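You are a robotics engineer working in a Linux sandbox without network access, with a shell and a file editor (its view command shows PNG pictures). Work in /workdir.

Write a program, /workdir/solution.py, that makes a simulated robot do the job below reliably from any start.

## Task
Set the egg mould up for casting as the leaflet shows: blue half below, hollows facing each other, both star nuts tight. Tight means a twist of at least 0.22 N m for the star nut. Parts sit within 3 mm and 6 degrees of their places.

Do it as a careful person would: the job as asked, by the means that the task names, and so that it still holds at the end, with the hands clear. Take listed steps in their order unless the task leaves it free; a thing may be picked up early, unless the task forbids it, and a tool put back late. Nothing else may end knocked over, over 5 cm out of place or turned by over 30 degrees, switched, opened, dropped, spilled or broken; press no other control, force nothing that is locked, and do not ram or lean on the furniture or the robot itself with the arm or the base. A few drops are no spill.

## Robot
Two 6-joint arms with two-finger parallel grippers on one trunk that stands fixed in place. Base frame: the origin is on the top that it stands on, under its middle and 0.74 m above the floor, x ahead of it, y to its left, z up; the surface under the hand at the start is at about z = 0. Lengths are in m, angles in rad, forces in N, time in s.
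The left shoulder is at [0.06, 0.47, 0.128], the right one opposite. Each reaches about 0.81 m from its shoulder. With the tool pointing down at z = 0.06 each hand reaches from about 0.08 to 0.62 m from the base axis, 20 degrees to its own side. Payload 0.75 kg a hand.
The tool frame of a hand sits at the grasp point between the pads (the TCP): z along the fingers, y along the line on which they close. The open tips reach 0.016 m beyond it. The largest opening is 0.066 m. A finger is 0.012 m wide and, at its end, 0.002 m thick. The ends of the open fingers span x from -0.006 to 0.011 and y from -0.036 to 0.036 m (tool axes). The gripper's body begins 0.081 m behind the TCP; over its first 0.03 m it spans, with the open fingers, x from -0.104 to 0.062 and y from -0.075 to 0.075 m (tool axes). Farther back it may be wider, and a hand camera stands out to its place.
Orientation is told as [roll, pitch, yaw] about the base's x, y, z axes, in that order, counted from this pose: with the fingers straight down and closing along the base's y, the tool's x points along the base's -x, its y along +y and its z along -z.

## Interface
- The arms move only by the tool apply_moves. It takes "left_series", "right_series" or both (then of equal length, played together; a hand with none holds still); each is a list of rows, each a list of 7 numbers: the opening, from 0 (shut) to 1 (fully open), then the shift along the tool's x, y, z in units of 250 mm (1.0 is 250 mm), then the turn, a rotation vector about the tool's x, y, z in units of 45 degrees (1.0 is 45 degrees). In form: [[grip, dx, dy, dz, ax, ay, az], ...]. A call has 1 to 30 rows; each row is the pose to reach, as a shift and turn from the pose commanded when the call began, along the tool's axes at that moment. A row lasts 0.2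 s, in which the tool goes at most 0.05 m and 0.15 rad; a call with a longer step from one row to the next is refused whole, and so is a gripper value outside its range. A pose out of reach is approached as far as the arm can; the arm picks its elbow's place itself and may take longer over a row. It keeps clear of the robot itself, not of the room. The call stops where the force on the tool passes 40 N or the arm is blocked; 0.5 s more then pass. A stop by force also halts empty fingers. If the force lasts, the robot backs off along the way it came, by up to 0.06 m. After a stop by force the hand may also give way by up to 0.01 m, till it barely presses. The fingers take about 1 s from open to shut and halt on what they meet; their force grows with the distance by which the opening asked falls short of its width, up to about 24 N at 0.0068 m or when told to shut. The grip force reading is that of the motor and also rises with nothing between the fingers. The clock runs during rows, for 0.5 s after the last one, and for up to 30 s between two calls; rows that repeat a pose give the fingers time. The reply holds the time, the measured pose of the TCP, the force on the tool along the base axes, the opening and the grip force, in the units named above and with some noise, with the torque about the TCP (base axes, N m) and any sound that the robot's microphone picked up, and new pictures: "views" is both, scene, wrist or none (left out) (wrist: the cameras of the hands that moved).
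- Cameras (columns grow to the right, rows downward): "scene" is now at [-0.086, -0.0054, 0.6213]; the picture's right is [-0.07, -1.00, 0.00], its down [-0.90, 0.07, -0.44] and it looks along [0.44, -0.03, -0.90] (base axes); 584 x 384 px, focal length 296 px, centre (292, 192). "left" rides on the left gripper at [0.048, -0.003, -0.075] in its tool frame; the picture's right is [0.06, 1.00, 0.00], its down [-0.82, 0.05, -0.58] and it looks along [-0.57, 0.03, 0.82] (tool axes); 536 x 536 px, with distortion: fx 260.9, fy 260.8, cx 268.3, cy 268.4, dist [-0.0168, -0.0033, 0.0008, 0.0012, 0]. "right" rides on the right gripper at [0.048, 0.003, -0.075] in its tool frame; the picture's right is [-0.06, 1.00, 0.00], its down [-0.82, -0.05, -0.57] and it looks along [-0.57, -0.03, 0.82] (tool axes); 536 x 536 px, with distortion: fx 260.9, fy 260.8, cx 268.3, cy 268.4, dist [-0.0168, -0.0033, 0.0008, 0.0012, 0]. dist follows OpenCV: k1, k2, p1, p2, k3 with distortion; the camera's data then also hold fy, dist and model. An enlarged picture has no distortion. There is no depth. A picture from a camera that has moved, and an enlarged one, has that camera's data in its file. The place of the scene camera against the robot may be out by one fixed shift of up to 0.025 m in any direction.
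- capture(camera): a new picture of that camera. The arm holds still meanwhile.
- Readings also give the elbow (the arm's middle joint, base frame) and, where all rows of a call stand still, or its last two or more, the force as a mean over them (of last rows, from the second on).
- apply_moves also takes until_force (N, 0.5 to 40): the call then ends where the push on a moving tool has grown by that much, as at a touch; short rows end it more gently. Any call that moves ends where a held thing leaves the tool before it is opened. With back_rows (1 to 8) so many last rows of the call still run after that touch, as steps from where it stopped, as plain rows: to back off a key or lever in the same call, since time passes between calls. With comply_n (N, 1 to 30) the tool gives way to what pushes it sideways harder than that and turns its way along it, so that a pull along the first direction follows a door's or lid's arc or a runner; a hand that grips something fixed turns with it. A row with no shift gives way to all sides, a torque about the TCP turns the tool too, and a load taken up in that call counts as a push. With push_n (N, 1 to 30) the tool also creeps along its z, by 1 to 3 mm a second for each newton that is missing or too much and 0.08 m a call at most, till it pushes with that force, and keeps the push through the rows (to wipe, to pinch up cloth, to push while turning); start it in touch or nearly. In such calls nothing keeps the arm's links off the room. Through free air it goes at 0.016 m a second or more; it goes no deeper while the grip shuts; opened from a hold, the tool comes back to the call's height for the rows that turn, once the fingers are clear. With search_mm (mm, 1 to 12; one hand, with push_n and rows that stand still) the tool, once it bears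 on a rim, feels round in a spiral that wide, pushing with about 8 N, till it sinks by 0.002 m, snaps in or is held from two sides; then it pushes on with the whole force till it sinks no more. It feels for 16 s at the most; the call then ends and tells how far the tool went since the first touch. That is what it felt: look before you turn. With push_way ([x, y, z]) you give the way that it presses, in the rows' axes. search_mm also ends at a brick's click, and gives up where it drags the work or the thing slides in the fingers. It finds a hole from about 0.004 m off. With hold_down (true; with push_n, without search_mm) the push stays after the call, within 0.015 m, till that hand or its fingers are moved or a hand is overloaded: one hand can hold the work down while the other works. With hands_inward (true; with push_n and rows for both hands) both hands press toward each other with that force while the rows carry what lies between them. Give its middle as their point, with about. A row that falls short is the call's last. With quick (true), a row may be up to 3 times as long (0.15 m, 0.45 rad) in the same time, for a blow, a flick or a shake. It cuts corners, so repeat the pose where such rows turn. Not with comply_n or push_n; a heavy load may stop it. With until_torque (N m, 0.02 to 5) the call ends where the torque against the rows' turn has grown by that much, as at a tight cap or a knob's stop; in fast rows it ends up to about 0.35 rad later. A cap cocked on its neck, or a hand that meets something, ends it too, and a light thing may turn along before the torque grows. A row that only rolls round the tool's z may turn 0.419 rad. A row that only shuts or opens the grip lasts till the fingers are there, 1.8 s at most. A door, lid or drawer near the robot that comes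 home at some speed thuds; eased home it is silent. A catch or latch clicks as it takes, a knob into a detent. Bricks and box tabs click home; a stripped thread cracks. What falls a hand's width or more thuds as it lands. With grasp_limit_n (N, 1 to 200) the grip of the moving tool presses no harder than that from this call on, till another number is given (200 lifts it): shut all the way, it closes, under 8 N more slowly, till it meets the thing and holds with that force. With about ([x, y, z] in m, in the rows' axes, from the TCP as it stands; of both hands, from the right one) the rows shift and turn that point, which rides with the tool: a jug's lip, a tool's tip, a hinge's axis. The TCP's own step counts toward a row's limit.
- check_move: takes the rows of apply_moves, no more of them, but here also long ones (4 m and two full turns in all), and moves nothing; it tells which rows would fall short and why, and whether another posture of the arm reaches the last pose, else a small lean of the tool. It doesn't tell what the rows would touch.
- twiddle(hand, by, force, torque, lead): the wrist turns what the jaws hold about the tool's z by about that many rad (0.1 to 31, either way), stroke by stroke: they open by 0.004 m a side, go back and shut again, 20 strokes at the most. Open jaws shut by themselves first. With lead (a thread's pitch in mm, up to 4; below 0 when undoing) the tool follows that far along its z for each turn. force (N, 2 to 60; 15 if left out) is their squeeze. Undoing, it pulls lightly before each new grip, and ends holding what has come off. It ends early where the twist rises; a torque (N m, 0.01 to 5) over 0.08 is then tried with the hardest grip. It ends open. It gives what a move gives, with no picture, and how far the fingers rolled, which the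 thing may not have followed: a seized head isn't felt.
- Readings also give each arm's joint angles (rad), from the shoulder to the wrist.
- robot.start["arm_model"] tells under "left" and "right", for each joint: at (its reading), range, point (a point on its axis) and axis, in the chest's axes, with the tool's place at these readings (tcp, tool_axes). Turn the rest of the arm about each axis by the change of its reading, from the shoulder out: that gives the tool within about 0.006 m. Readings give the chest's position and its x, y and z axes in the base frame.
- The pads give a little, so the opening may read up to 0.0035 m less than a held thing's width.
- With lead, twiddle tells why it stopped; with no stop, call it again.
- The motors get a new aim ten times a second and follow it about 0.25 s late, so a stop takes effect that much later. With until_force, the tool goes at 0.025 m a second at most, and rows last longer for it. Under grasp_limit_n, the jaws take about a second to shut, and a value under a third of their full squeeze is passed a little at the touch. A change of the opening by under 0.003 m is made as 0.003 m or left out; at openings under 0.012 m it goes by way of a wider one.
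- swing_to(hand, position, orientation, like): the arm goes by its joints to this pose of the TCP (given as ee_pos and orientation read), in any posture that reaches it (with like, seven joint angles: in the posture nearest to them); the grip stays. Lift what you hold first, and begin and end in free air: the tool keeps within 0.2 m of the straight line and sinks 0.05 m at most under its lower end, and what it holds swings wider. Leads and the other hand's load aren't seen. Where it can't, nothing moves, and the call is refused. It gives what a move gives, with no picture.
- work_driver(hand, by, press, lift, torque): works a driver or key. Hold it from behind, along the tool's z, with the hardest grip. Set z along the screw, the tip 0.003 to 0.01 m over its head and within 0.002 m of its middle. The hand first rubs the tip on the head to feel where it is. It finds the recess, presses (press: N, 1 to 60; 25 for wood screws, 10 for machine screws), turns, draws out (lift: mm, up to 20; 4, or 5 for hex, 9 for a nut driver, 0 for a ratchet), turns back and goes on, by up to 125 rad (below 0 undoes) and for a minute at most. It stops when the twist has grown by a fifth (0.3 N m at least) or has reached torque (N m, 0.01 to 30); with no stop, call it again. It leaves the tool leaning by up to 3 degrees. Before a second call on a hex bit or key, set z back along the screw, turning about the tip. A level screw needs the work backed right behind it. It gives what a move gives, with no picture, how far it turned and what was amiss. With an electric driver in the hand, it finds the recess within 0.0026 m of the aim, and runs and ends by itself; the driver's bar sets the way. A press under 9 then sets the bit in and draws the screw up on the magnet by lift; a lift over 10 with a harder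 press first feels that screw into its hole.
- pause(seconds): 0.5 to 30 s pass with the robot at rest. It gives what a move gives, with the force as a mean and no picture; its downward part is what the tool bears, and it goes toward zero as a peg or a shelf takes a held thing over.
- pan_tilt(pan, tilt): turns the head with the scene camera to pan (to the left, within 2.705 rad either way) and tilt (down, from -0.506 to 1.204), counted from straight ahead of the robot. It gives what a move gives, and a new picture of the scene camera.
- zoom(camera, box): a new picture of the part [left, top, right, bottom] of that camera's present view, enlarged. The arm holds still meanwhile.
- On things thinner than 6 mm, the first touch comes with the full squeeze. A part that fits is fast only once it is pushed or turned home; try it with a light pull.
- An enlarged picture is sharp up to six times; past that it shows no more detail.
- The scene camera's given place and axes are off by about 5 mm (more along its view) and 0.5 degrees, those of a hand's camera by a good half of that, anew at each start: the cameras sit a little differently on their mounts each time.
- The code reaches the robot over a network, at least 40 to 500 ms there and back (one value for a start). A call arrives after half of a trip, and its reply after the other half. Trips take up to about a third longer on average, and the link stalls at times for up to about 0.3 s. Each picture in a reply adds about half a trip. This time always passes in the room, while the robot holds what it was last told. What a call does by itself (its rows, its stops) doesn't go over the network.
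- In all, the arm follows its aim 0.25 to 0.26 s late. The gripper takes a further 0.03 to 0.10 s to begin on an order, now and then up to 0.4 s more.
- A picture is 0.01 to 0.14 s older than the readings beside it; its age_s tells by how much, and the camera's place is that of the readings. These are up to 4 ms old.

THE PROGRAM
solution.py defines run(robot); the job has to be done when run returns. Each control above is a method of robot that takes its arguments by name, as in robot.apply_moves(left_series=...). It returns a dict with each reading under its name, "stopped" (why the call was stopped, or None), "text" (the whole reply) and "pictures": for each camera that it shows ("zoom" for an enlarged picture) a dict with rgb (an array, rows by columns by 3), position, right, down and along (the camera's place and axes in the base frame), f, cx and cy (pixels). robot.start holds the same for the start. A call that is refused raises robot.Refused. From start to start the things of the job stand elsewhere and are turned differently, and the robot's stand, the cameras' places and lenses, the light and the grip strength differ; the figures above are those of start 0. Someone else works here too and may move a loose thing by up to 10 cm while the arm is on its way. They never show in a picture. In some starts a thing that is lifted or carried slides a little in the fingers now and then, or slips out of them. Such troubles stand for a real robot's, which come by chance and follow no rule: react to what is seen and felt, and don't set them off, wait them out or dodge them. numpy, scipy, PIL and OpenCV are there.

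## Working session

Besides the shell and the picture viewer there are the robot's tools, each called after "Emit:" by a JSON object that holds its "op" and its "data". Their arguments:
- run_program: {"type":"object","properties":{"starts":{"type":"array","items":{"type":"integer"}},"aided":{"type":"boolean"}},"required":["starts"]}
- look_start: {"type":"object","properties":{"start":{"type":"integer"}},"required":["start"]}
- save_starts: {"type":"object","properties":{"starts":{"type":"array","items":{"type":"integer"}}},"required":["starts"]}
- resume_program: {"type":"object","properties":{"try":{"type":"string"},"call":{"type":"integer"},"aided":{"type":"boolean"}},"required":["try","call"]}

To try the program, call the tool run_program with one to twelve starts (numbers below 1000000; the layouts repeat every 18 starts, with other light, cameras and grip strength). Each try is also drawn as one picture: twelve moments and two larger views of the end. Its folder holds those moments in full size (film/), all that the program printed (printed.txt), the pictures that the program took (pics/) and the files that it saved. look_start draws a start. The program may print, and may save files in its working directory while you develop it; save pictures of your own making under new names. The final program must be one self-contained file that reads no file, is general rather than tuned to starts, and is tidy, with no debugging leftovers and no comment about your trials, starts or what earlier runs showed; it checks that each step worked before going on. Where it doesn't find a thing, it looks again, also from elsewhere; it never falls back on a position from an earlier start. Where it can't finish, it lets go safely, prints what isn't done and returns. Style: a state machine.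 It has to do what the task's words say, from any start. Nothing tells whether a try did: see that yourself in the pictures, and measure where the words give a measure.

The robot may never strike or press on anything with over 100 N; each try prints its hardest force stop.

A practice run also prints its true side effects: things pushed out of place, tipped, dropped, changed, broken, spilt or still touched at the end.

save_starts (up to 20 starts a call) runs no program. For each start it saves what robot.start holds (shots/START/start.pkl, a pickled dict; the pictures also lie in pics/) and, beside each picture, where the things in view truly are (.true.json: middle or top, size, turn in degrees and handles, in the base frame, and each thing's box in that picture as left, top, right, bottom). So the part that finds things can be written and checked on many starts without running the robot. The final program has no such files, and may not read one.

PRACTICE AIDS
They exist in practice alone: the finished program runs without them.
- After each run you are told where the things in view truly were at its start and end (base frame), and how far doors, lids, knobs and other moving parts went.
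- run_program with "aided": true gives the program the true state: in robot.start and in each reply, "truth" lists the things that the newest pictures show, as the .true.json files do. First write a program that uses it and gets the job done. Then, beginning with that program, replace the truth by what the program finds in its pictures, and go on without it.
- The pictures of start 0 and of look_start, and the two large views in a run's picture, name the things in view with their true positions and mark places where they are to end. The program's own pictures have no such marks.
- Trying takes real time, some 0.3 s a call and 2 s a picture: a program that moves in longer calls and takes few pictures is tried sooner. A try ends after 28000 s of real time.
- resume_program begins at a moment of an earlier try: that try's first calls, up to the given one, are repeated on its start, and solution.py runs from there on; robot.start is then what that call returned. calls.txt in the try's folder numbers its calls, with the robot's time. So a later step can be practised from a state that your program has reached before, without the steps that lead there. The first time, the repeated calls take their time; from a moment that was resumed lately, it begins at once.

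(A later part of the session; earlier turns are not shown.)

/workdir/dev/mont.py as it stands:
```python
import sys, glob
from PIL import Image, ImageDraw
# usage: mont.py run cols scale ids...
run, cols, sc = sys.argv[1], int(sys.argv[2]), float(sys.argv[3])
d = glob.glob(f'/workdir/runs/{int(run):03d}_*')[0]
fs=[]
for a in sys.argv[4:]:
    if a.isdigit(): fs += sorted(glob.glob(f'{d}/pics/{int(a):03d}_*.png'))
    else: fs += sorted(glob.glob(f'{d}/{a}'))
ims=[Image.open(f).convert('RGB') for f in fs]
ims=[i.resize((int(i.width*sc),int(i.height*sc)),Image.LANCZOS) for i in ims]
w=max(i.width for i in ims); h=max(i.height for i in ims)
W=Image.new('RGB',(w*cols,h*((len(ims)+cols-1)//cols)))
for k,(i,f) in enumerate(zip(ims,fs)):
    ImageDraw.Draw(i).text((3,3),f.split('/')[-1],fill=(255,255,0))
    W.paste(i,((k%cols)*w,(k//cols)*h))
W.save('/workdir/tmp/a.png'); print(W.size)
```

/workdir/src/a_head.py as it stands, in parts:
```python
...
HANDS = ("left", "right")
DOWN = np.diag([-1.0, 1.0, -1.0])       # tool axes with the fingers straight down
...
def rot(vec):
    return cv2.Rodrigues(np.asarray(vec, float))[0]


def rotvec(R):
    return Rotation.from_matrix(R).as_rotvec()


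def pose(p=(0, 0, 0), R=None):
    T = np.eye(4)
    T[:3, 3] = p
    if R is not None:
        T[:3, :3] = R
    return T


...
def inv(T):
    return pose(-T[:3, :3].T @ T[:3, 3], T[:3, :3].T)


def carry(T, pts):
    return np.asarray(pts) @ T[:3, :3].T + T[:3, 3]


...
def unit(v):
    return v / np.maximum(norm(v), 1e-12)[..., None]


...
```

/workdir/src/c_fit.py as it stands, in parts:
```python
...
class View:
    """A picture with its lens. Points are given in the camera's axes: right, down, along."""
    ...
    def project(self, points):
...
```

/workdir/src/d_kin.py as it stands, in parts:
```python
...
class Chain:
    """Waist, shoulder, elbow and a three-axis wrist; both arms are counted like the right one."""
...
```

Emit:
{"op": "run_program", "data": {"starts": [0,1,3,4,5,6,9,12,13,15,16,17], "aided": true}}

```text
start 0: the program ran to its end; ended at 7 s after 8 calls; force stops 0; side effects: none; picture: runs/007_start0/film.png
truly, at the start (base frame, m): lower mould half middle [0.22, 0.339, 0.011], turned -154.0 degrees; upper mould half middle [0.284, 0.201, 0.011], turned 14.0 degrees; clamp plate middle [0.43, -0.019, 0.005], turned -91.0 degrees; guide pin middle [0.281, -0.234, 0.03], turned -90.0 degrees; mould jacket middle [0.489, 0.295, 0.011], turned 0.0 degrees; spacer middle [0.171, -0.001, 0.005], turned -167.0 degrees; core pin middle [0.203, -0.063, 0.007], turned 72.0 degrees; pouring spout middle [0.183, -0.176, 0.025], turned -179.0 degrees; guide pin middle [0.335, -0.234, 0.03], turned -90.0 degrees; mould jacket middle [0.446, -0.356, 0.011], turned 90.0 degrees; spacer middle [0.091, -0.03, 0.005], turned 174.0 degrees; core pin middle [0.173, -0.281, 0.007], turned -112.0 degrees; pouring spout middle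 [0.371, -0.455, 0.025], turned 31.0 degrees; star nut middle [0.187, 0.117, 0.009], turned 19.0 degrees; star nut middle [0.091, -0.156, 0.009], turned -68.0 degrees; mould base middle [0.323, -0.012, 0.049], turned -90.0 degrees
truly, at the end (base frame, m): lower mould half middle [0.22, 0.339, 0.011], turned -154.0 degrees; upper mould half middle [0.284, 0.201, 0.011], turned 14.0 degrees; clamp plate middle [0.43, -0.019, 0.005], turned -91.0 degrees; guide pin middle [0.281, -0.234, 0.03], turned -90.0 degrees; mould jacket middle [0.489, 0.295, 0.011], turned 0.0 degrees; spacer middle [0.171, -0.001, 0.005], turned -167.0 degrees; core pin middle [0.203, -0.063, 0.007], turned 72.0 degrees; pouring spout middle [0.183, -0.176, 0.025], turned -179.0 degrees; guide pin middle [0.335, -0.234, 0.03], turned -90.0 degrees; mould jacket middle [0.446, -0.356, 0.011], turned 90.0 degrees; spacer middle [0.091, -0.03, 0.005], turned 174.0 degrees; core pin middle [0.173, -0.281, 0.007], turned -112.0 degrees; pouring spout middle [0.371, -0.455, 0.025], turned 31.0 degrees; star nut middle [0.187, 0.117, 0.009], turned 19.0 degrees; star nut middle [0.091, -0.156, 0.009], turned -68.0 degrees; short clock hand middle [0.273, 0.602, 0.005], turned -90.0 degrees
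105 376

start 1: the program ran to its end; ended at 8 s after 8 calls; force stops 0; side effects: none; picture: runs/007_start1/film.png
truly, at the start (base frame, m): lower mould half middle [0.109, 0.198, 0.011], turned -76.0 degrees; upper mould half middle [0.248, 0.302, 0.011], turned 80.0 degrees; clamp plate middle [0.42, -0.011, 0.005], turned -91.0 degrees; guide pin middle [0.292, -0.21, 0.03], turned -92.0 degrees; mould jacket middle [0.41, 0.342, 0.011], turned 117.0 degrees; spacer middle [0.194, -0.076, 0.005], turned -59.0 degrees; core pin middle [0.125, -0.076, 0.007], turned 168.0 degrees; pouring spout middle [0.191, -0.02, 0.025], turned 31.0 degrees; guide pin middle [0.346, -0.212, 0.03], turned -92.0 degrees; mould jacket middle [0.456, -0.268, 0.011], turned 71.0 degrees; spacer middle [0.465, 0.168, 0.005], turned -104.0 degrees; core pin middle [0.336, -0.42, 0.007], turned 55.0 degrees; pouring spout middle [0.181, -0.244, 0.025], turned -81.0 degrees; star nut middle [0.07, -0.085, 0.009], turned -56.0 degrees; star nut middle [0.174, -0.357, 0.009], turned 134.0 degrees; mould base middle [0.323, -0.012, 0.049], turned -90.0 degrees
truly, at the end (base frame, m): lower mould half middle [0.109, 0.198, 0.011], turned -76.0 degrees; upper mould half middle [0.248, 0.302, 0.011], turned 80.0 degrees; clamp plate middle [0.42, -0.011, 0.005], turned -91.0 degrees; guide pin middle [0.292, -0.21, 0.03], turned -92.0 degrees; mould jacket middle [0.41, 0.342, 0.011], turned 117.0 degrees; spacer middle [0.194, -0.076, 0.005], turned -59.0 degrees; core pin middle [0.125, -0.076, 0.007], turned 168.0 degrees; pouring spout middle [0.191, -0.02, 0.025], turned 31.0 degrees; guide pin middle [0.346, -0.212, 0.03], turned -92.0 degrees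; mould jacket middle [0.456, -0.268, 0.011], turned 71.0 degrees; spacer middle [0.465, 0.168, 0.005], turned -104.0 degrees; core pin middle [0.336, -0.42, 0.007], turned 55.0 degrees; pouring spout middle [0.181, -0.244, 0.025], turned -81.0 degrees; star nut middle [0.07, -0.085, 0.009], turned -56.0 degrees; star nut middle [0.174, -0.357, 0.009], turned 134.0 degrees; short clock hand middle [0.273, 0.602, 0.005], turned -90.0 degrees
103 377

start 3: the program ran to its end; ended at 9 s after 8 calls; force stops 0; side effects: none; picture: runs/007_start3/film.png
truly, at the start (base frame, m): lower mould half middle [0.304, 0.245, 0.011], turned -68.0 degrees; upper mould half middle [0.113, 0.194, 0.011], turned -3.0 degrees; clamp plate middle [0.432, 0.014, 0.005], turned -85.0 degrees; guide pin middle [0.281, -0.234, 0.03], turned -90.0 degrees; mould jacket middle [0.519, 0.351, 0.011], turned -126.0 degrees; spacer middle [0.084, -0.211, 0.005], turned 105.0 degrees; core pin middle [0.258, -0.442, 0.007], turned -134.0 degrees; pouring spout middle [0.24, -0.33, 0.025], turned -13.0 degrees; guide pin middle [0.335, -0.234, 0.03], turned -90.0 degrees; mould jacket middle [0.562, -0.286, 0.011], turned -179.0 degrees; spacer middle [0.194, -0.201, 0.005], turned -168.0 degrees; core pin middle [0.042, -0.278, 0.007], turned -57.0 degrees; pouring spout middle [0.503, -0.415, 0.025], turned -39.0 degrees; star nut middle [0.343, 0.418, 0.009], turned 138.0 degrees; star nut middle [0.138, -0.155, 0.009], turned -99.0 degrees; mould base middle [0.323, -0.012, 0.049], turned -90.0 degrees
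truly, at the end (base frame, m): lower mould half middle [0.304, 0.245, 0.011], turned -68.0 degrees; upper mould half middle [0.113, 0.194, 0.011], turned -3.0 degrees; clamp plate middle [0.432, 0.014, 0.005], turned -85.0 degrees; guide pin middle [0.281, -0.234, 0.03], turned -90.0 degrees; mould jacket middle [0.519, 0.351, 0.011], turned -126.0 degrees; spacer middle [0.084, -0.211, 0.005], turned 105.0 degrees; core pin middle [0.258, -0.442, 0.007], turned -134.0 degrees; pouring spout middle [0.24, -0.33, 0.025], turned -13.0 degrees; guide pin middle [0.335, -0.234, 0.03], turned -90.0 degrees; mould jacket middle [0.562, -0.286, 0.011], turned -179.0 degrees; spacer middle [0.194, -0.201, 0.005], turned -168.0 degrees; core pin middle [0.042, -0.278, 0.007], turned -57.0 degrees; pouring spout middle [0.503, -0.415, 0.025], turned -39.0 degrees; star nut middle [0.343, 0.418, 0.009], turned 138.0 degrees; star nut middle [0.138, -0.155, 0.009], turned -99.0 degrees; short clock hand middle [0.273, 0.602, 0.005], turned -90.0 degrees
118 347

start 4: the program ran to its end; ended at 8 s after 8 calls; force stops 0; side effects: none; picture: runs/007_start4/film.png
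truly, at the start (base frame, m): lower mould half middle [0.514, 0.337, 0.011], turned 101.0 degrees; upper mould half middle [0.324, 0.356, 0.011], turned -100.0 degrees; clamp plate middle [0.453, -0.105, 0.005], turned 74.0 degrees; guide pin middle [0.281, -0.234, 0.03], turned -90.0 degrees; mould jacket middle [0.427, 0.338, 0.011], turned -93.0 degrees; spacer middle [0.142, -0.023, 0.005], turned -104.0 degrees; core pin middle [0.31, -0.185, 0.007], turned 86.0 degrees; pouring spout middle [0.299, -0.458, 0.025], turned -123.0 degrees; guide pin middle [0.335, -0.234, 0.03], turned -90.0 degrees; mould jacket middle [0.539, -0.398, 0.011], turned -111.0 degrees; spacer middle [0.212, -0.107, 0.005], turned -169.0 degrees; core pin middle [0.219, -0.222, 0.007], turned 11.0 degrees; pouring spout middle [0.143, -0.331, 0.025], turned 92.0 degrees; star nut middle [0.128, 0.225, 0.009], turned 50.0 degrees; star nut middle [0.158, -0.155, 0.009], turned 67.0 degrees; mould base middle [0.323, -0.012, 0.049], turned -90.0 degrees
truly, at the end (base frame, m): lower mould half middle [0.514, 0.337, 0.011], turned 101.0 degrees; upper mould half middle [0.324, 0.356, 0.011], turned -100.0 degrees; clamp plate middle [0.453, -0.105, 0.005], turned 74.0 degrees; guide pin middle [0.281, -0.234, 0.03], turned -90.0 degrees; mould jacket middle [0.427, 0.338, 0.011], turned -93.0 degrees; spacer middle [0.142, -0.023, 0.005], turned -104.0 degrees; core pin middle [0.31, -0.185, 0.007], turned 86.0 degrees; pouring spout middle [0.299, -0.458, 0.025], turned -123.0 degrees; guide pin middle [0.335, -0.234, 0.03], turned -90.0 degrees; mould jacket middle [0.539, -0.398, 0.011], turned -111.0 degrees; spacer middle [0.212, -0.107, 0.005], turned -169.0 degrees;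 core pin middle [0.219, -0.222, 0.007], turned 11.0 degrees; pouring spout middle [0.143, -0.331, 0.025], turned 92.0 degrees; star nut middle [0.128, 0.225, 0.009], turned 50.0 degrees; star nut middle [0.158, -0.155, 0.009], turned 67.0 degrees; short clock hand middle [0.273, 0.602, 0.005], turned -90.0 degrees
115 353

start 5: the program ran to its end; ended at 11 s after 8 calls; force stops 0; side effects: none; picture: runs/007_start5/film.png
truly, at the start (base frame, m): lower mould half middle [0.155, 0.317, 0.011], turned -5.0 degrees; upper mould half middle [0.298, 0.265, 0.011], turned -94.0 degrees; clamp plate middle [0.473, -0.015, 0.005], turned -86.0 degrees; guide pin middle [0.289, -0.23, 0.03], turned -81.0 degrees; mould jacket middle [0.483, 0.28, 0.011], turned -18.0 degrees; spacer middle [0.088, 0.155, 0.005], turned 115.0 degrees; core pin middle [0.14, -0.058, 0.007], turned -21.0 degrees; pouring spout middle [0.222, -0.182, 0.025], turned -31.0 degrees; guide pin middle [0.342, -0.222, 0.03], turned -81.0 degrees; mould jacket middle [0.465, -0.294, 0.011], turned -102.0 degrees; spacer middle [0.095, -0.156, 0.005], turned 68.0 degrees; core pin middle [0.223, -0.415, 0.007], turned -56.0 degrees; pouring spout middle [0.223, -0.071, 0.025], turned -115.0 degrees; star nut middle [0.172, 0.245, 0.009], turned -105.0 degrees; star nut middle [0.205, 0.093, 0.009], turned 50.0 degrees; pin block middle [0.326, -0.293, 0.012], turned -81.0 degrees
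truly, at the end (base frame, m): lower mould half middle [0.155, 0.317, 0.011], turned -5.0 degrees; upper mould half middle [0.298, 0.265, 0.011], turned -94.0 degrees; clamp plate middle [0.473, -0.015, 0.005], turned -86.0 degrees; guide pin middle [0.289, -0.23, 0.03], turned -81.0 degrees; mould jacket middle [0.483, 0.28, 0.011], turned -18.0 degrees; spacer middle [0.088, 0.155, 0.005], turned 115.0 degrees; core pin middle [0.14, -0.058, 0.007], turned -21.0 degrees; pouring spout middle [0.222, -0.182, 0.025], turned -31.0 degrees; guide pin middle [0.342, -0.222, 0.03], turned -81.0 degrees; mould jacket middle [0.465, -0.294, 0.011], turned -102.0 degrees; spacer middle [0.095, -0.156, 0.005], turned 68.0 degrees; core pin middle [0.223, -0.415, 0.007], turned -56.0 degrees; pouring spout middle [0.223, -0.071, 0.025], turned -115.0 degrees; star nut middle [0.172, 0.245, 0.009], turned -105.0 degrees; star nut middle [0.205, 0.093, 0.009], turned 50.0 degrees; short clock hand middle [0.273, 0.602, 0.005], turned -90.0 degrees
116 351

start 6: the program ran to its end; ended at 11 s after 8 calls; force stops 0; side effects: none; picture: runs/007_start6/film.png
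truly, at the start (base frame, m): lower mould half middle [0.101, 0.213, 0.011], turned 18.0 degrees; upper mould half middle [0.257, 0.272, 0.011], turned -80.0 degrees; clamp plate middle [0.383, 0.0, 0.005], turned -87.0 degrees; guide pin middle [0.231, -0.234, 0.03], turned -90.0 degrees; mould jacket middle [0.381, 0.286, 0.011], turned 104.0 degrees; spacer middle [0.147, -0.195, 0.005], turned -126.0 degrees; core pin middle [0.435, -0.232, 0.007], turned 142.0 degrees; pouring spout middle [0.099, -0.336, 0.025], turned 120.0 degrees; guide pin middle [0.285, -0.234, 0.03], turned -90.0 degrees; mould jacket middle [0.463, -0.373, 0.011], turned 46.0 degrees; spacer middle [0.015, -0.107, 0.005], turned -54.0 degrees; core pin middle [0.378, -0.169, 0.007], turned -111.0 degrees; pouring spout middle [0.317, -0.483, 0.025], turned 175.0 degrees; star nut middle [0.087, -0.004, 0.009], turned 66.0 degrees; star nut middle [0.178, 0.101, 0.009], turned -107.0 degrees; long clock hand middle [0.321, 0.623, 0.005], turned -90.0 degrees
truly, at the end (base frame, m): lower mould half middle [0.101, 0.213, 0.011], turned 18.0 degrees; upper mould half middle [0.257, 0.272, 0.011], turned -80.0 degrees; clamp plate middle [0.383, 0.0, 0.005], turned -87.0 degrees; guide pin middle [0.231, -0.234, 0.03], turned -90.0 degrees; mould jacket middle [0.381, 0.286, 0.011], turned 104.0 degrees; spacer middle [0.147, -0.195, 0.005], turned -126.0 degrees; core pin middle [0.435, -0.232, 0.007], turned 142.0 degrees; pouring spout middle [0.099, -0.336, 0.025], turned 120.0 degrees; guide pin middle [0.285, -0.234, 0.03], turned -90.0 degrees; mould jacket middle [0.463, -0.373, 0.011], turned 46.0 degrees; spacer middle [0.015, -0.107, 0.005], turned -54.0 degrees; core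 pin middle [0.378, -0.169, 0.007], turned -111.0 degrees; pouring spout middle [0.317, -0.483, 0.025], turned 175.0 degrees; star nut middle [0.087, -0.004, 0.009], turned 66.0 degrees; star nut middle [0.178, 0.101, 0.009], turned -107.0 degrees; short clock hand middle [0.223, 0.602, 0.005], turned -90.0 degrees
125 332

start 9: the program ran to its end; ended at 7 s after 8 calls; force stops 0; side effects: none; picture: runs/007_start9/film.png
truly, at the start (base frame, m): lower mould half middle [0.115, 0.113, 0.011], turned -100.0 degrees; upper mould half middle [0.306, 0.202, 0.011], turned -12.0 degrees; clamp plate middle [0.377, -0.012, 0.005], turned -90.0 degrees; guide pin middle [0.256, -0.257, 0.03], turned -89.0 degrees; mould jacket middle [0.455, 0.357, 0.011], turned 35.0 degrees; spacer middle [0.168, -0.014, 0.005], turned -144.0 degrees; core pin middle [0.229, -0.352, 0.021], turned 86.0 degrees; pouring spout middle [0.148, -0.349, 0.025], turned 38.0 degrees; guide pin middle [0.31, -0.256, 0.03], turned -89.0 degrees; mould jacket middle [0.449, -0.34, 0.011], turned -89.0 degrees; spacer middle [0.328, -0.192, 0.005], turned -106.0 degrees; core pin middle [0.126, -0.098, 0.007], turned 34.0 degrees; pouring spout middle [0.177, -0.189, 0.025], turned 1.0 degrees; star nut middle [0.129, 0.286, 0.009], turned -109.0 degrees; star nut middle [0.083, -0.209, 0.009], turned 10.0 degrees; mould base middle [0.273, -0.012, 0.049], turned -90.0 degrees
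truly, at the end (base frame, m): lower mould half middle [0.115, 0.113, 0.011], turned -100.0 degrees; upper mould half middle [0.306, 0.202, 0.011], turned -12.0 degrees; clamp plate middle [0.377, -0.012, 0.005], turned -90.0 degrees; guide pin middle [0.256, -0.257, 0.03], turned -89.0 degrees; mould jacket middle [0.455, 0.357, 0.011], turned 35.0 degrees; spacer middle [0.168, -0.014, 0.005], turned -144.0 degrees; core pin middle [0.229, -0.352, 0.021], turned 86.0 degrees; pouring spout middle [0.148, -0.349, 0.025], turned 38.0 degrees; guide pin middle [0.31, -0.256, 0.03], turned -89.0 degrees; mould jacket middle [0.449, -0.34, 0.011], turned -89.0 degrees; spacer middle [0.328, -0.192, 0.005], turned -106.0 degrees; core pin middle [0.126, -0.098, 0.007], turned 34.0 degrees; pouring spout middle [0.177, -0.189, 0.025], turned 1.0 degrees; star nut middle [0.129, 0.286, 0.009], turned -109.0 degrees; star nut middle [0.083, -0.209, 0.009], turned 10.0 degrees; short clock hand middle [0.223, 0.602, 0.005], turned -90.0 degrees
121 341

start 12: the program ran to its end; ended at 9 s after 8 calls; force stops 0; side effects: none; picture: runs/007_start12/film.png
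truly, at the start (base frame, m): lower mould half middle [0.091, 0.14, 0.011], turned -96.0 degrees; upper mould half middle [0.307, 0.224, 0.011], turned -101.0 degrees; clamp plate middle [0.444, -0.19, 0.005], turned -88.0 degrees; guide pin middle [0.287, -0.337, 0.03], turned -91.0 degrees; mould jacket middle [0.462, 0.258, 0.011], turned -173.0 degrees; spacer middle [0.114, -0.083, 0.005], turned 41.0 degrees; core pin middle [0.071, -0.344, 0.007], turned -99.0 degrees; pouring spout middle [0.188, -0.22, 0.025], turned 175.0 degrees; guide pin middle [0.341, -0.338, 0.03], turned -91.0 degrees; mould jacket middle [0.499, -0.487, 0.011], turned -126.0 degrees; spacer middle [0.172, -0.031, 0.005], turned -53.0 degrees; core pin middle [0.211, -0.317, 0.007], turned -39.0 degrees; pouring spout middle [0.478, -0.257, 0.025], turned 87.0 degrees; star nut middle [0.56, 0.135, 0.009], turned 31.0 degrees; star nut middle [0.191, 0.046, 0.009], turned 88.0 degrees; long clock hand middle [0.371, 0.523, 0.005], turned -90.0 degrees
truly, at the end (base frame, m): lower mould half middle [0.091, 0.14, 0.011], turned -96.0 degrees; upper mould half middle [0.307, 0.224, 0.011], turned -101.0 degrees; clamp plate middle [0.444, -0.19, 0.005], turned -88.0 degrees; guide pin middle [0.287, -0.337, 0.03], turned -91.0 degrees; mould jacket middle [0.462, 0.258, 0.011], turned -173.0 degrees; spacer middle [0.114, -0.083, 0.005], turned 41.0 degrees; core pin middle [0.071, -0.344, 0.007], turned -99.0 degrees; pouring spout middle [0.188, -0.22, 0.025], turned 175.0 degrees; guide pin middle [0.341, -0.338, 0.03], turned -91.0 degrees; mould jacket middle [0.499, -0.487, 0.011], turned -126.0 degrees; spacer middle [0.172, -0.031, 0.005], turned -53.0 degrees; core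 pin middle [0.211, -0.317, 0.007], turned -39.0 degrees; pouring spout middle [0.478, -0.257, 0.025], turned 87.0 degrees; star nut middle [0.56, 0.135, 0.009], turned 31.0 degrees; star nut middle [0.191, 0.046, 0.009], turned 88.0 degrees; short clock hand middle [0.273, 0.502, 0.005], turned -90.0 degrees
125 332

start 13: the program ran to its end; ended at 8 s after 8 calls; force stops 0; side effects: none; picture: runs/007_start13/film.png
truly, at the start (base frame, m): lower mould half middle [0.086, 0.178, 0.011], turned -157.0 degrees; upper mould half middle [0.293, 0.297, 0.011], turned -97.0 degrees; clamp plate middle [0.385, 0.008, 0.005], turned -93.0 degrees; guide pin middle [0.217, -0.209, 0.03], turned -88.0 degrees; mould jacket middle [0.387, 0.339, 0.011], turned -93.0 degrees; spacer middle [0.143, -0.139, 0.005], turned -162.0 degrees; core pin middle [0.028, -0.105, 0.007], turned 106.0 degrees; pouring spout middle [0.418, -0.446, 0.025], turned -176.0 degrees; guide pin middle [0.271, -0.206, 0.03], turned -88.0 degrees; mould jacket middle [0.447, -0.314, 0.011], turned -137.0 degrees; spacer middle [0.139, 0.018, 0.005], turned -157.0 degrees; core pin middle [0.439, -0.018, 0.007], turned 7.0 degrees; pouring spout middle [0.402, -0.175, 0.025], turned -164.0 degrees; star nut middle [0.177, 0.331, 0.009], turned -49.0 degrees; star nut middle [0.176, -0.051, 0.009], turned -162.0 degrees; pin block middle [0.247, -0.275, 0.012], turned -88.0 degrees
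truly, at the end (base frame, m): lower mould half middle [0.086, 0.178, 0.011], turned -157.0 degrees; upper mould half middle [0.293, 0.297, 0.011], turned -97.0 degrees; clamp plate middle [0.385, 0.008, 0.005], turned -93.0 degrees; guide pin middle [0.217, -0.209, 0.03], turned -88.0 degrees; mould jacket middle [0.387, 0.339, 0.011], turned -93.0 degrees; spacer middle [0.143, -0.139, 0.005], turned -162.0 degrees; core pin middle [0.028, -0.105, 0.007], turned 106.0 degrees; pouring spout middle [0.418, -0.446, 0.025], turned -176.0 degrees; guide pin middle [0.271, -0.206, 0.03], turned -88.0 degrees; mould jacket middle [0.447, -0.314, 0.011], turned -137.0 degrees; spacer middle [0.139, 0.018, 0.005], turned -157.0 degrees; core pin middle [0.439, -0.018, 0.007], turned 7.0 degrees; pouring spout middle [0.402, -0.175, 0.025], turned -164.0 degrees; star nut middle [0.177, 0.331, 0.009], turned -49.0 degrees; star nut middle [0.176, -0.051, 0.009], turned -162.0 degrees; short clock hand middle [0.223, 0.602, 0.005], turned -90.0 degrees
121 340

start 15: the program ran to its end; ended at 8 s after 8 calls; force stops 0; side effects: none; picture: runs/007_start15/film.png
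truly, at the start (base frame, m): lower mould half middle [0.12, 0.209, 0.011], turned 78.0 degrees; upper mould half middle [0.36, 0.151, 0.011], turned -120.0 degrees; clamp plate middle [0.466, -0.089, 0.005], turned 92.0 degrees; guide pin middle [0.274, -0.328, 0.03], turned -88.0 degrees; mould jacket middle [0.5, 0.239, 0.011], turned -73.0 degrees; spacer middle [0.164, -0.018, 0.005], turned -139.0 degrees; core pin middle [0.465, -0.358, 0.007], turned 150.0 degrees; pouring spout middle [0.181, -0.187, 0.025], turned 87.0 degrees; guide pin middle [0.328, -0.327, 0.03], turned -88.0 degrees; mould jacket middle [0.477, -0.505, 0.011], turned 55.0 degrees; spacer middle [0.189, -0.303, 0.005], turned 120.0 degrees; core pin middle [0.405, -0.179, 0.007], turned 41.0 degrees; pouring spout middle [0.204, -0.45, 0.025], turned 95.0 degrees; star nut middle [0.092, -0.085, 0.009], turned 154.0 degrees; star nut middle [0.055, -0.328, 0.009], turned 161.0 degrees; pin block middle [0.303, -0.396, 0.012], turned -88.0 degrees
truly, at the end (base frame, m): lower mould half middle [0.12, 0.209, 0.011], turned 78.0 degrees; upper mould half middle [0.36, 0.151, 0.011], turned -120.0 degrees; clamp plate middle [0.466, -0.089, 0.005], turned 92.0 degrees; guide pin middle [0.274, -0.328, 0.03], turned -88.0 degrees; mould jacket middle [0.5, 0.239, 0.011], turned -73.0 degrees; spacer middle [0.164, -0.018, 0.005], turned -139.0 degrees; core pin middle [0.465, -0.358, 0.007], turned 150.0 degrees; pouring spout middle [0.181, -0.187, 0.025], turned 87.0 degrees; guide pin middle [0.328, -0.327, 0.03], turned -88.0 degrees; mould jacket middle [0.477, -0.505, 0.011], turned 55.0 degrees; spacer middle [0.189, -0.303, 0.005], turned 120.0 degrees; core pin middle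 [0.405, -0.179, 0.007], turned 41.0 degrees; pouring spout middle [0.204, -0.45, 0.025], turned 95.0 degrees; star nut middle [0.092, -0.085, 0.009], turned 154.0 degrees; star nut middle [0.055, -0.328, 0.009], turned 161.0 degrees; short clock hand middle [0.273, 0.502, 0.005], turned -90.0 degrees
113 357

start 16: the program ran to its end; ended at 8 s after 8 calls; force stops 0; side effects: none; picture: runs/007_start16/film.png
truly, at the start (base frame, m): lower mould half middle [0.114, 0.105, 0.011], turned 176.0 degrees; upper mould half middle [0.38, 0.206, 0.011], turned -78.0 degrees; clamp plate middle [0.441, -0.092, 0.005], turned 99.0 degrees; guide pin middle [0.281, -0.334, 0.03], turned -90.0 degrees; mould jacket middle [0.476, 0.238, 0.011], turned -93.0 degrees; spacer middle [0.238, 0.192, 0.005], turned 167.0 degrees; core pin middle [0.114, -0.357, 0.007], turned 70.0 degrees; pouring spout middle [0.435, -0.34, 0.025], turned 35.0 degrees; guide pin middle [0.335, -0.334, 0.03], turned -90.0 degrees; mould jacket middle [0.525, -0.429, 0.011], turned -2.0 degrees; spacer middle [0.139, -0.004, 0.005], turned -163.0 degrees; core pin middle [0.384, -0.48, 0.007], turned 26.0 degrees; pouring spout middle [0.226, -0.543, 0.025], turned 139.0 degrees; star nut middle [0.067, -0.125, 0.009], turned -95.0 degrees; star nut middle [0.191, -0.301, 0.009], turned 1.0 degrees; pin block middle [0.308, -0.402, 0.012], turned -90.0 degrees
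truly, at the end (base frame, m): lower mould half middle [0.114, 0.105, 0.011], turned 176.0 degrees; upper mould half middle [0.38, 0.206, 0.011], turned -78.0 degrees; clamp plate middle [0.441, -0.092, 0.005], turned 99.0 degrees; guide pin middle [0.281, -0.334, 0.03], turned -90.0 degrees; mould jacket middle [0.476, 0.238, 0.011], turned -93.0 degrees; spacer middle [0.238, 0.192, 0.005], turned 167.0 degrees; core pin middle [0.114, -0.357, 0.007], turned 70.0 degrees; pouring spout middle [0.435, -0.34, 0.025], turned 35.0 degrees; guide pin middle [0.335, -0.334, 0.03], turned -90.0 degrees; mould jacket middle [0.525, -0.429, 0.011], turned -2.0 degrees; spacer middle [0.139, -0.004, 0.005], turned -163.0 degrees; core pin middle [0.384, -0.48, 0.007], turned 26.0 degrees; pouring spout middle [0.226, -0.543, 0.025], turned 139.0 degrees; star nut middle [0.067, -0.125, 0.009], turned -95.0 degrees; star nut middle [0.191, -0.301, 0.009], turned 1.0 degrees; short clock hand middle [0.273, 0.502, 0.005], turned -90.0 degrees
109 364

start 17: the program ran to its end; ended at 10 s after 8 calls; force stops 0; side effects: none; picture: runs/007_start17/film.png
truly, at the start (base frame, m): lower mould half middle [0.212, 0.276, 0.011], turned -25.0 degrees; upper mould half middle [0.363, 0.376, 0.011], turned 85.0 degrees; clamp plate middle [0.432, 0.068, 0.005], turned -86.0 degrees; guide pin middle [0.281, -0.234, 0.03], turned -90.0 degrees; mould jacket middle [0.522, 0.344, 0.011], turned 26.0 degrees; spacer middle [0.166, -0.208, 0.005], turned 3.0 degrees; core pin middle [0.45, -0.101, 0.007], turned 65.0 degrees; pouring spout middle [0.346, -0.477, 0.025], turned 122.0 degrees; guide pin middle [0.335, -0.234, 0.03], turned -90.0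 degrees; mould jacket middle [0.479, -0.39, 0.011], turned -41.0 degrees; spacer middle [0.206, -0.304, 0.005], turned 101.0 degrees; core pin middle [0.415, -0.196, 0.007], turned 23.0 degrees; pouring spout middle [0.179, -0.136, 0.025], turned 36.0 degrees; star nut middle [0.207, -0.05, 0.009], turned -55.0 degrees; star nut middle [0.131, 0.103, 0.009], turned 166.0 degrees; mould base middle [0.323, -0.012, 0.049], turned -90.0 degrees
truly, at the end (base frame, m): lower mould half middle [0.212, 0.276, 0.011], turned -25.0 degrees; upper mould half middle [0.363, 0.376, 0.011], turned 85.0 degrees; clamp plate middle [0.432, 0.068, 0.005], turned -86.0 degrees; guide pin middle [0.281, -0.234, 0.03], turned -90.0 degrees; mould jacket middle [0.522, 0.344, 0.011], turned 26.0 degrees; spacer middle [0.166, -0.208, 0.005], turned 3.0 degrees; core pin middle [0.45, -0.101, 0.007], turned 65.0 degrees; pouring spout middle [0.346, -0.477, 0.025], turned 122.0 degrees; guide pin middle [0.335, -0.234, 0.03], turned -90.0 degrees; mould jacket middle [0.479, -0.39, 0.011], turned -41.0 degrees; spacer middle [0.206, -0.304, 0.005], turned 101.0 degrees; core pin middle [0.415, -0.196, 0.007], turned 23.0 degrees; pouring spout middle [0.179, -0.136, 0.025], turned 36.0 degrees; star nut middle [0.207, -0.05, 0.009], turned -55.0 degrees; star nut middle [0.131, 0.103, 0.009], turned 166.0 degrees; short clock hand middle [0.273, 0.602, 0.005], turned -90.0 degrees
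120 342
```

```bash
cd /workdir; ls -la --time-style=full-iso runs/ | tail -12; ls runs/007_start0/pics
```

```text
drwxr-xr-x  4 agent agent 4096 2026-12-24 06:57:26.509809779 +0000 007_start0
drwxr-xr-x  4 agent agent 4096 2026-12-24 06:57:24.969809848 +0000 007_start1
drwxr-xr-x  4 agent agent 4096 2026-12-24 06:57:45.481808927 +0000 007_start12
drwxr-xr-x  4 agent agent 4096 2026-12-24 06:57:44.481808972 +0000 007_start13
drwxr-xr-x  4 agent agent 4096 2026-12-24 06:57:27.057809754 +0000 007_start15
drwxr-xr-x  4 agent agent 4096 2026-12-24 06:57:44.073808990 +0000 007_start16
drwxr-xr-x  4 agent agent 4096 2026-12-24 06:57:28.501809689 +0000 007_start17
drwxr-xr-x  4 agent agent 4096 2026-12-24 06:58:03.601808113 +0000 007_start3
drwxr-xr-x  4 agent agent 4096 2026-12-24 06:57:46.165808896 +0000 007_start4
drwxr-xr-x  4 agent agent 4096 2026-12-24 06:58:05.501808028 +0000 007_start5
drwxr-xr-x  4 agent agent 4096 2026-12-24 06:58:05.217808040 +0000 007_start6
drwxr-xr-x  4 agent agent 4096 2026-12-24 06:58:01.765808195 +0000 007_start9
000_left.json
000_left.png
000_right.json
000_right.png
000_scene.json
000_scene.png
001_left.json
001_left.png
001_right.json
001_right.png
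003_scene.json
003_scene.png
004_zoom.json
004_zoom.png
005_zoom.json
005_zoom.png
006_zoom.json
006_zoom.png
007_zoom.json
007_zoom.png
008_zoom.json
008_zoom.png
009_zoom.json
009_zoom.png
```

```bash
cd /workdir; sed -i "s|d = glob.glob(f'/workdir/runs/{int(run):03d}_\*')\[0\]|d = sorted(glob.glob(f'/workdir/runs/{int(run.split(\":\")[0]):03d}_'+('start'+run.split(':')[1] if ':' in run else '*')))[0]|" dev/mont.py; sed -i "s|^def rundir(n):.*|def rundir(n): n=str(n).split(':'); return sorted(glob.glob(f'/workdir/runs/{int(n[0]):03d}_'+('start'+n[1] if len(n)>1 else '*')))[0]|" dev/util.py; python3 dev/mont.py 7:12 3 1 4 5 6 7 8 9 3
```

```text
(1752, 1152)
```

View /workdir/tmp/a.png

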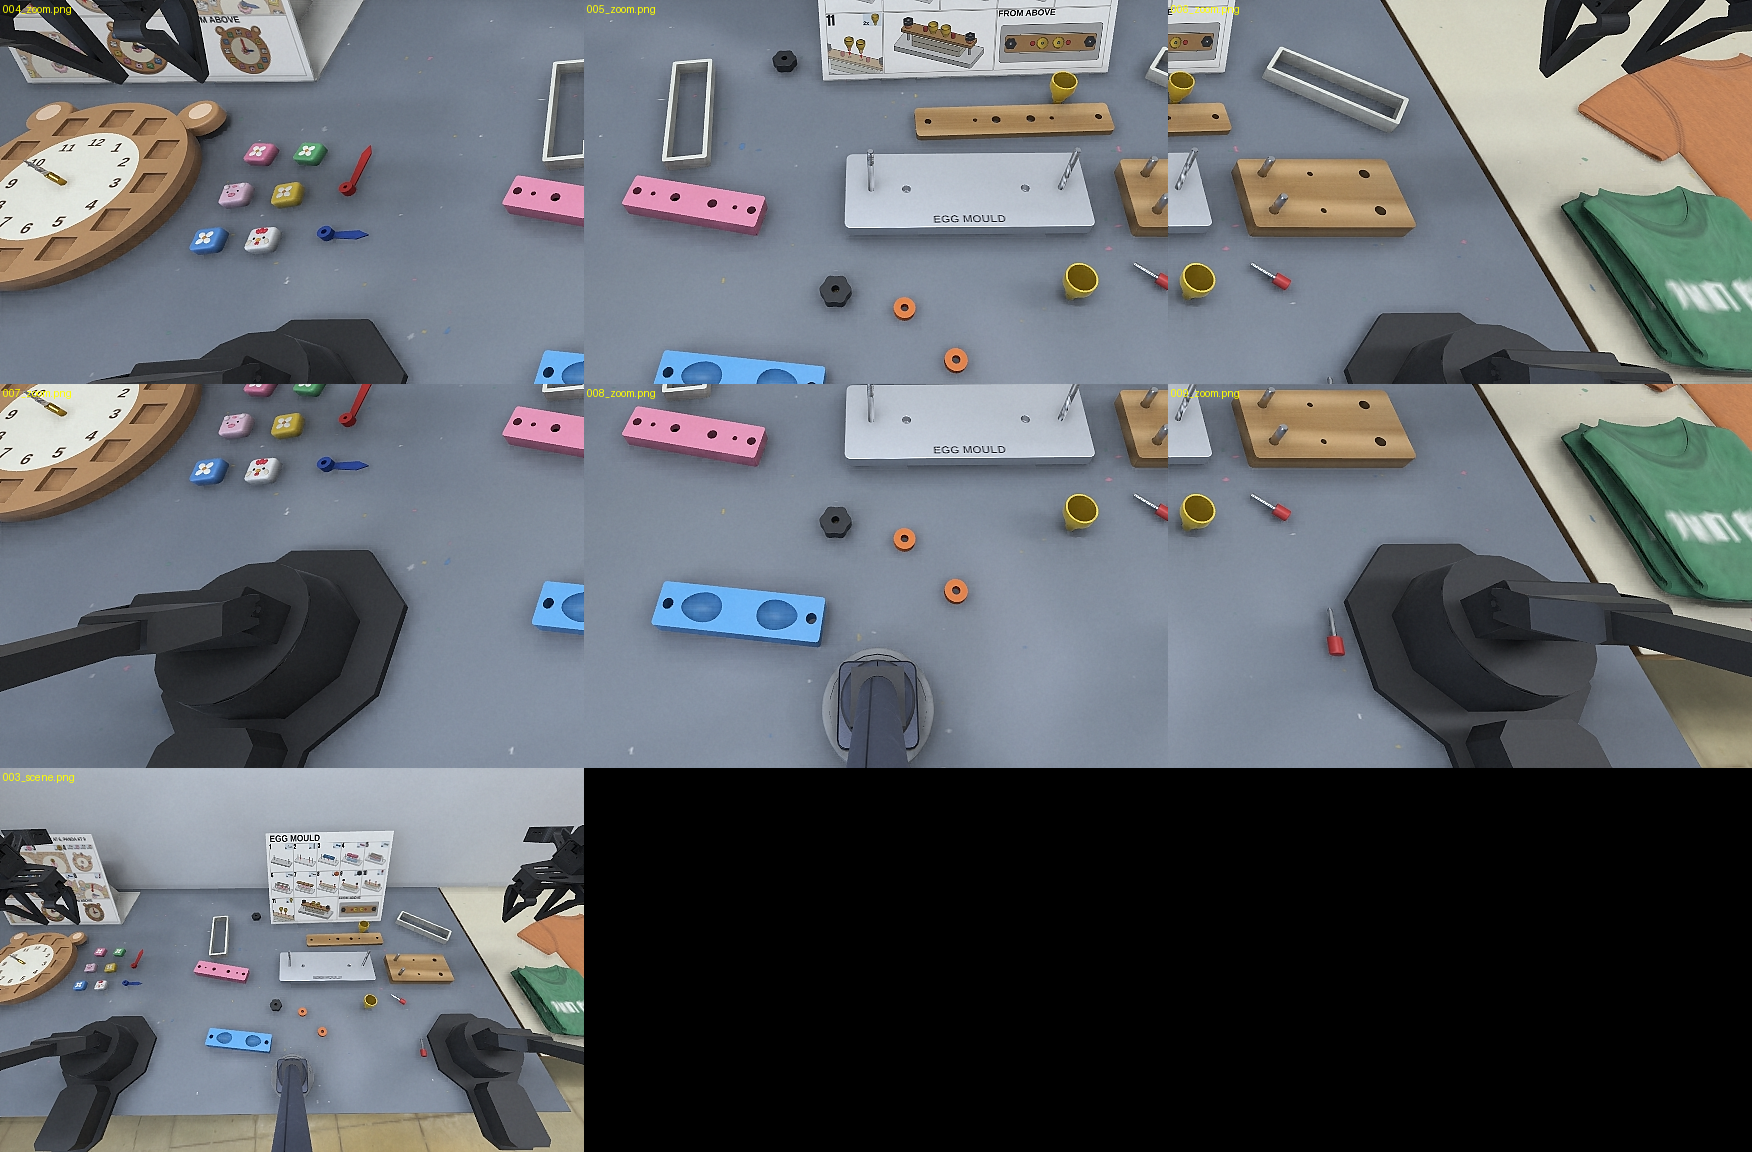

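```bash
cd /workdir; cat > dev/e6.py <<'E'
import pickle
def rd(r,h): return pose(r[h+'_ee_pos'],Rotation.from_euler('xyz',r[h+'_orientation']).as_matrix()@DOWN)
def run(robot):
    st=robot.start; C={h:Chain(st['arm_model'][h],st['chest position']) for h in HANDS}
    h='right'; out=[]
    def swing(T,h='right'):
        return robot.swing_to(hand=h,position=[float(x) for x in T[:3,3]],orientation=[float(x) for x in Rotation.from_matrix(T[:3,:3]@DOWN).as_euler('xyz')])
    r=robot.pan_tilt(pan=-0.3,tilt=0.7)
    v=View(r['pictures']['scene']); eye=v.given[:3,3]
    p=np.array([0.33,-0.06,0.25]); mid=p+(0,-0.09,0); s=unit(mid-eye); z=unit(np.array([0,1.,0])-s*s[1])
    for y in (s,np.cross(z,s),-s):
        T=pose(p,np.c_[np.cross(y,z),y,z])
        try: r=swing(T)
        except robot.Refused as e: print(e); continue
        u=v.project(carry(inv(v.given),mid))
        pz=robot.zoom(camera='scene',box=[int(u[0]-114),int(u[1]-75),int(u[0]+114),int(u[1]+75)])['pictures']['zoom']
        out.append((rd(r,h),pz))
    pickle.dump(out,open('log.pkl','wb'))
    def check(A,Ts):
        rows=[[0.4,*map(float,t[:3,3]/.25),*map(float,rotvec(t[:3,:3])/(np.pi/4))] for t in (inv(A)@T for T in Ts)]
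        r=robot.check_move(right_series=rows); return r
    f=open('checks.txt','w')
    for name,c,d in (('shoulder',np.array([0.06,-0.47]),np.array([0.1,1.])),('mast',np.array([0,0.]),np.array([1.,-0.05])),('mastside',np.array([0,0.]),np.array([0.15,-1.]))):
        d=unit(d)
        for spin in (0,1.57,-1.57,2.8):
            R=rot((0,0,np.arctan2(*(c+d*.15-(0.06,-0.47))[::-1])+spin))@DOWN
            A=pose((*(c+d*0.2),0.2),R); swing(A)
            rs=np.arange(0.2,0.045,-0.01)
            r=check(A,[pose((*(c+d*x),0.02),R) for x in rs])
            print(name,spin,r['text'],file=f)
    print({k:v for k,v in r.items() if k!='text'})
    swing(pose((0.3,-0.3,0.25),DOWN)); f.close()
E
cat src/a_head.py src/b_shapes.py src/c_fit.py src/d_kin.py dev/e6.py > solution.py
```

```text
(no output)
```

Emit:
{"op": "run_program", "data": {"starts": [6], "aided": true}}

```text
start 6: the program ran to its end; ended at 60 s after 32 calls; force stops 0; side effects: none; picture: runs/008_start6/film.png
truly, at the start (base frame, m): lower mould half middle [0.101, 0.213, 0.011], turned 18.0 degrees; upper mould half middle [0.257, 0.272, 0.011], turned -80.0 degrees; clamp plate middle [0.383, 0.0, 0.005], turned -87.0 degrees; guide pin middle [0.231, -0.234, 0.03], turned -90.0 degrees; mould jacket middle [0.381, 0.286, 0.011], turned 104.0 degrees; spacer middle [0.147, -0.195, 0.005], turned -126.0 degrees; core pin middle [0.435, -0.232, 0.007], turned 142.0 degrees; pouring spout middle [0.099, -0.336, 0.025], turned 120.0 degrees; guide pin middle [0.285, -0.234, 0.03], turned -90.0 degrees; mould jacket middle [0.463, -0.373, 0.011], turned 46.0 degrees; spacer middle [0.015, -0.107, 0.005], turned -54.0 degrees; core pin middle [0.378, -0.169, 0.007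], turned -111.0 degrees; pouring spout middle [0.317, -0.483, 0.025], turned 175.0 degrees; star nut middle [0.087, -0.004, 0.009], turned 66.0 degrees; star nut middle [0.178, 0.101, 0.009], turned -107.0 degrees; long clock hand middle [0.321, 0.623, 0.005], turned -90.0 degrees
truly, at the end (base frame, m): lower mould half middle [0.101, 0.213, 0.011], turned 18.0 degrees; upper mould half middle [0.257, 0.272, 0.011], turned -80.0 degrees; clamp plate middle [0.383, 0.0, 0.005], turned -87.0 degrees; guide pin middle [0.231, -0.234, 0.03], turned -90.0 degrees; mould jacket middle [0.381, 0.286, 0.011], turned 104.0 degrees; spacer middle [0.147, -0.195, 0.005], turned -126.0 degrees; core pin middle [0.435, -0.232, 0.007], turned 142.0 degrees; pouring spout middle [0.099, -0.336, 0.025], turned 120.0 degrees; guide pin middle [0.285, -0.234, 0.03], turned -90.0 degrees; mould jacket middle [0.463, -0.373, 0.011], turned 46.0 degrees; core pin middle [0.378, -0.169, 0.007], turned -111.0 degrees; pouring spout middle [0.317, -0.483, 0.025], turned 175.0 degrees; star nut middle [0.087, -0.004, 0.009], turned 66.0 degrees; star nut middle [0.178, 0.101, 0.009], turned -107.0 degrees; pin block middle [0.258, -0.302, 0.012], turned -90.0 degrees; long clock hand middle [0.321, 0.623, 0.005], turned -90.0 degrees
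{'stopped': None, 'right hand would fall short': "row 14, 15, 16 (row 14: the arm would meet the robot's body; short by 0.013 m and 0.0 rad; no clear posture reaches the last pose from here)", 'truth': [{'name': 'lower mould half', 'centre': [0.101, 0.213, 0.011], 'size': [0.17, 0.044, 0.022], 'yaw': 18.0, 'tilt': 0, 'foot_top_z': [0.0, 0.022]}, {'name': 'upper mould half', 'centre': [0.257, 0.272, 0.011], 'size': [0.17, 0.044, 0.022], 'yaw': -80.0, 'tilt': 0, 'foot_top_z': [0.0, 0.022]}, {'name': 'clamp plate', 'centre': [0.383, 0.0, 0.005], 'size': [0.27, 0.05, 0.01], 'yaw': -87.0, 'tilt': 0, 'foot_top_z': [0.0, 0.01]}, {'name': 'guide pin', 'centre': [0.231, -0.234, 0.03], 'size': [0.01, 0.01, 0.052], 'yaw': -90.0, 'tilt': 0, 'foot_top_z': [0.004, 0.056]}, {'name': 'mould jacket', 'centre': [0.381, 0.286, 0.011], 'size': [0.183, 0.057, 0.021], 'yaw': 104.0, 'tilt': 0, 'foot_top_z': [0.0, 0.021]}, {'name': 'spacer', 'centre': [0.147, -0.195, 0.005], 'size': [0.024, 0.024, 0.009], 'yaw': -126.0, 'tilt': 0, 'foot_top_z': [0.0, 0.009]}, {'name': 'core pin', 'centre': [0.435, -0.232, 0.007], 'size': [0.014, 0.014, 0.046], 'yaw': 142.0, 'tilt': 90, 'foot_top_z': [0.0, 0.014]}, {'name': 'pouring spout', 'centre': [0.099, -0.336, 0.025], 'size': [0.034, 0.034, 0.05], 'yaw': 120.0, 'tilt': 0, 'foot_top_z': [0.0, 0.05]}, {'name': 'guide pin', 'centre': [0.285, -0.234, 0.03], 'size': [0.01, 0.01, 0.052], 'yaw': -90.0, 'tilt': 0, 'foot_top_z': [0.004, 0.056]}, {'name': 'mould jacket', 'centre': [0.463, -0.373, 0.011], 'size': [0.183, 0.057, 0.021], 'yaw': 46.0, 'tilt': 0, 'foot_top_z': [0.0, 0.021]}, {'name': 'core pin', 'centre': [0.378, -0.169, 0.007], 'size': [0.014, 0.014, 0.046], 'yaw': -111.0, 'tilt': 90, 'foot_top_z': [0.0, 0.014]}, {'name': 'pouring spout', 'centre': [0.317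, -0.483, 0.025], 'size': [0.034, 0.034, 0.05], 'yaw': 175.0, 'tilt': 0, 'foot_top_z': [0.0, 0.05]}, {'name': 'star nut', 'centre': [0.087, -0.004, 0.009], 'size': [0.035, 0.035, 0.017], 'yaw': 66.0, 'tilt': 0, 'foot_top_z': [0.0, 0.017]}, {'name': 'star nut', 'centre': [0.178, 0.101, 0.009], 'size': [0.035, 0.035, 0.017], 'yaw': -107.0, 'tilt': 0, 'foot_top_z': [0.0, 0.017]}, {'name': 'long clock hand', 'centre': [0.321, 0.623, 0.005], 'size': [0.016, 0.082, 0.01], 'yaw': -90.0, 'tilt': 0, 'foot_top_z': [0.0, 0.01]}, {'name': 'flower tile', 'centre': [0.343, 0.693, 0.007], 'size': [0.029, 0.029, 0.014], 'yaw': -95.0, 'tilt': 0, 'foot_top_z': [0.0, 0.015]}], 'pictures': {}}
```

```bash
cd /workdir; head -c 1500 runs/008_start6/checks.txt; echo; echo ...; cut -c1-200 runs/008_start6/checks.txt | grep -E "^(mast|shou)"
```

```text
shoulder 0 right hand would fall short: row 8, 9, 10, 11, 12, 13, 14, 15, 16 (row 8: the arm would meet the robot's body; short by 0.005 m and 0.0 rad; no clear posture reaches the last pose from here)
shoulder 1.57 right hand would fall short: row 5, 6, 7, 8, 9, 10, 11, 12, 13, 14, 15, 16 (row 5: the arm would meet the robot's body; short by 0.009 m and 0.0 rad; no clear posture reaches the last pose from here)
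shoulder -1.57 right hand would fall short: row 5, 6, 7, 8, 9, 10, 11, 12, 13, 14, 15, 16 (row 5: the arm would meet the robot's body; short by 0.009 m and 0.0 rad; no clear posture reaches the last pose from here)
shoulder 2.8 right hand would fall short: row 6, 7, 8, 9, 10, 11, 12, 13, 14, 15, 16 (row 6: the arm would meet the robot's body; short by 0.01 m and 0.0 rad; no clear posture reaches the last pose from here)
mast 0 right hand would fall short: row 11, 12, 13, 14, 15, 16 (row 11: the arm would meet the robot's body; short by 0.008 m and 0.0 rad; no clear posture reaches the last pose from here)
mast 1.57 right hand would fall short: row 10, 11, 12, 13, 14, 15, 16 (row 10: the arm would meet the robot's body; short by 0.013 m and 0.0 rad; no clear posture reaches the last pose from here)
mast -1.57 right hand would fall short: row 13, 14, 15, 16 (row 13: the arm would meet the robot's body; short by 0.007 m and 0.0 rad; no clear posture reaches the last pose from here)
mast 2.8 right hand would fall short: row 11, 12, 13, 14, 15, 16 (row 11: the arm would me
...
shoulder 0 right hand would fall short: row 8, 9, 10, 11, 12, 13, 14, 15, 16 (row 8: the arm would meet the robot's body; short by 0.005 m and 0.0 rad; no clear posture reaches the last pose from here
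shoulder 1.57 right hand would fall short: row 5, 6, 7, 8, 9, 10, 11, 12, 13, 14, 15, 16 (row 5: the arm would meet the robot's body; short by 0.009 m and 0.0 rad; no clear posture reaches the last po
shoulder -1.57 right hand would fall short: row 5, 6, 7, 8, 9, 10, 11, 12, 13, 14, 15, 16 (row 5: the arm would meet the robot's body; short by 0.009 m and 0.0 rad; no clear posture reaches the last p
shoulder 2.8 right hand would fall short: row 6, 7, 8, 9, 10, 11, 12, 13, 14, 15, 16 (row 6: the arm would meet the robot's body; short by 0.01 m and 0.0 rad; no clear posture reaches the last pose fr
mast 0 right hand would fall short: row 11, 12, 13, 14, 15, 16 (row 11: the arm would meet the robot's body; short by 0.008 m and 0.0 rad; no clear posture reaches the last pose from here)
mast 1.57 right hand would fall short: row 10, 11, 12, 13, 14, 15, 16 (row 10: the arm would meet the robot's body; short by 0.013 m and 0.0 rad; no clear posture reaches the last pose from here)
mast -1.57 right hand would fall short: row 13, 14, 15, 16 (row 13: the arm would meet the robot's body; short by 0.007 m and 0.0 rad; no clear posture reaches the last pose from here)
mast 2.8 right hand would fall short: row 11, 12, 13, 14, 15, 16 (row 11: the arm would meet the robot's body; short by 0.008 m and 0.0 rad; no clear posture reaches the last pose from here)
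mastside 0 right hand would fall short: row 9, 10, 11, 12, 13, 14, 15, 16 (row 9: the arm would meet the robot's body; short by 0.013 m and 0.0 rad; no clear posture reaches the last pose from here)
mastside 1.57 right hand would fall short: row 11, 12, 13, 14, 15, 16 (row 11: the arm would meet the robot's body; short by 0.008 m and 0.0 rad; no clear posture reaches the last pose from here)
mastside -1.57 right hand would fall short: row 11, 12, 13, 14, 15, 16 (row 11: the arm would meet the robot's body; short by 0.008 m and 0.0 rad; no clear posture reaches the last pose from here)
mastside 2.8 right hand would fall short: row 14, 15, 16 (row 14: the arm would meet the robot's body; short by 0.013 m and 0.0 rad; no clear posture reaches the last pose from here)
```

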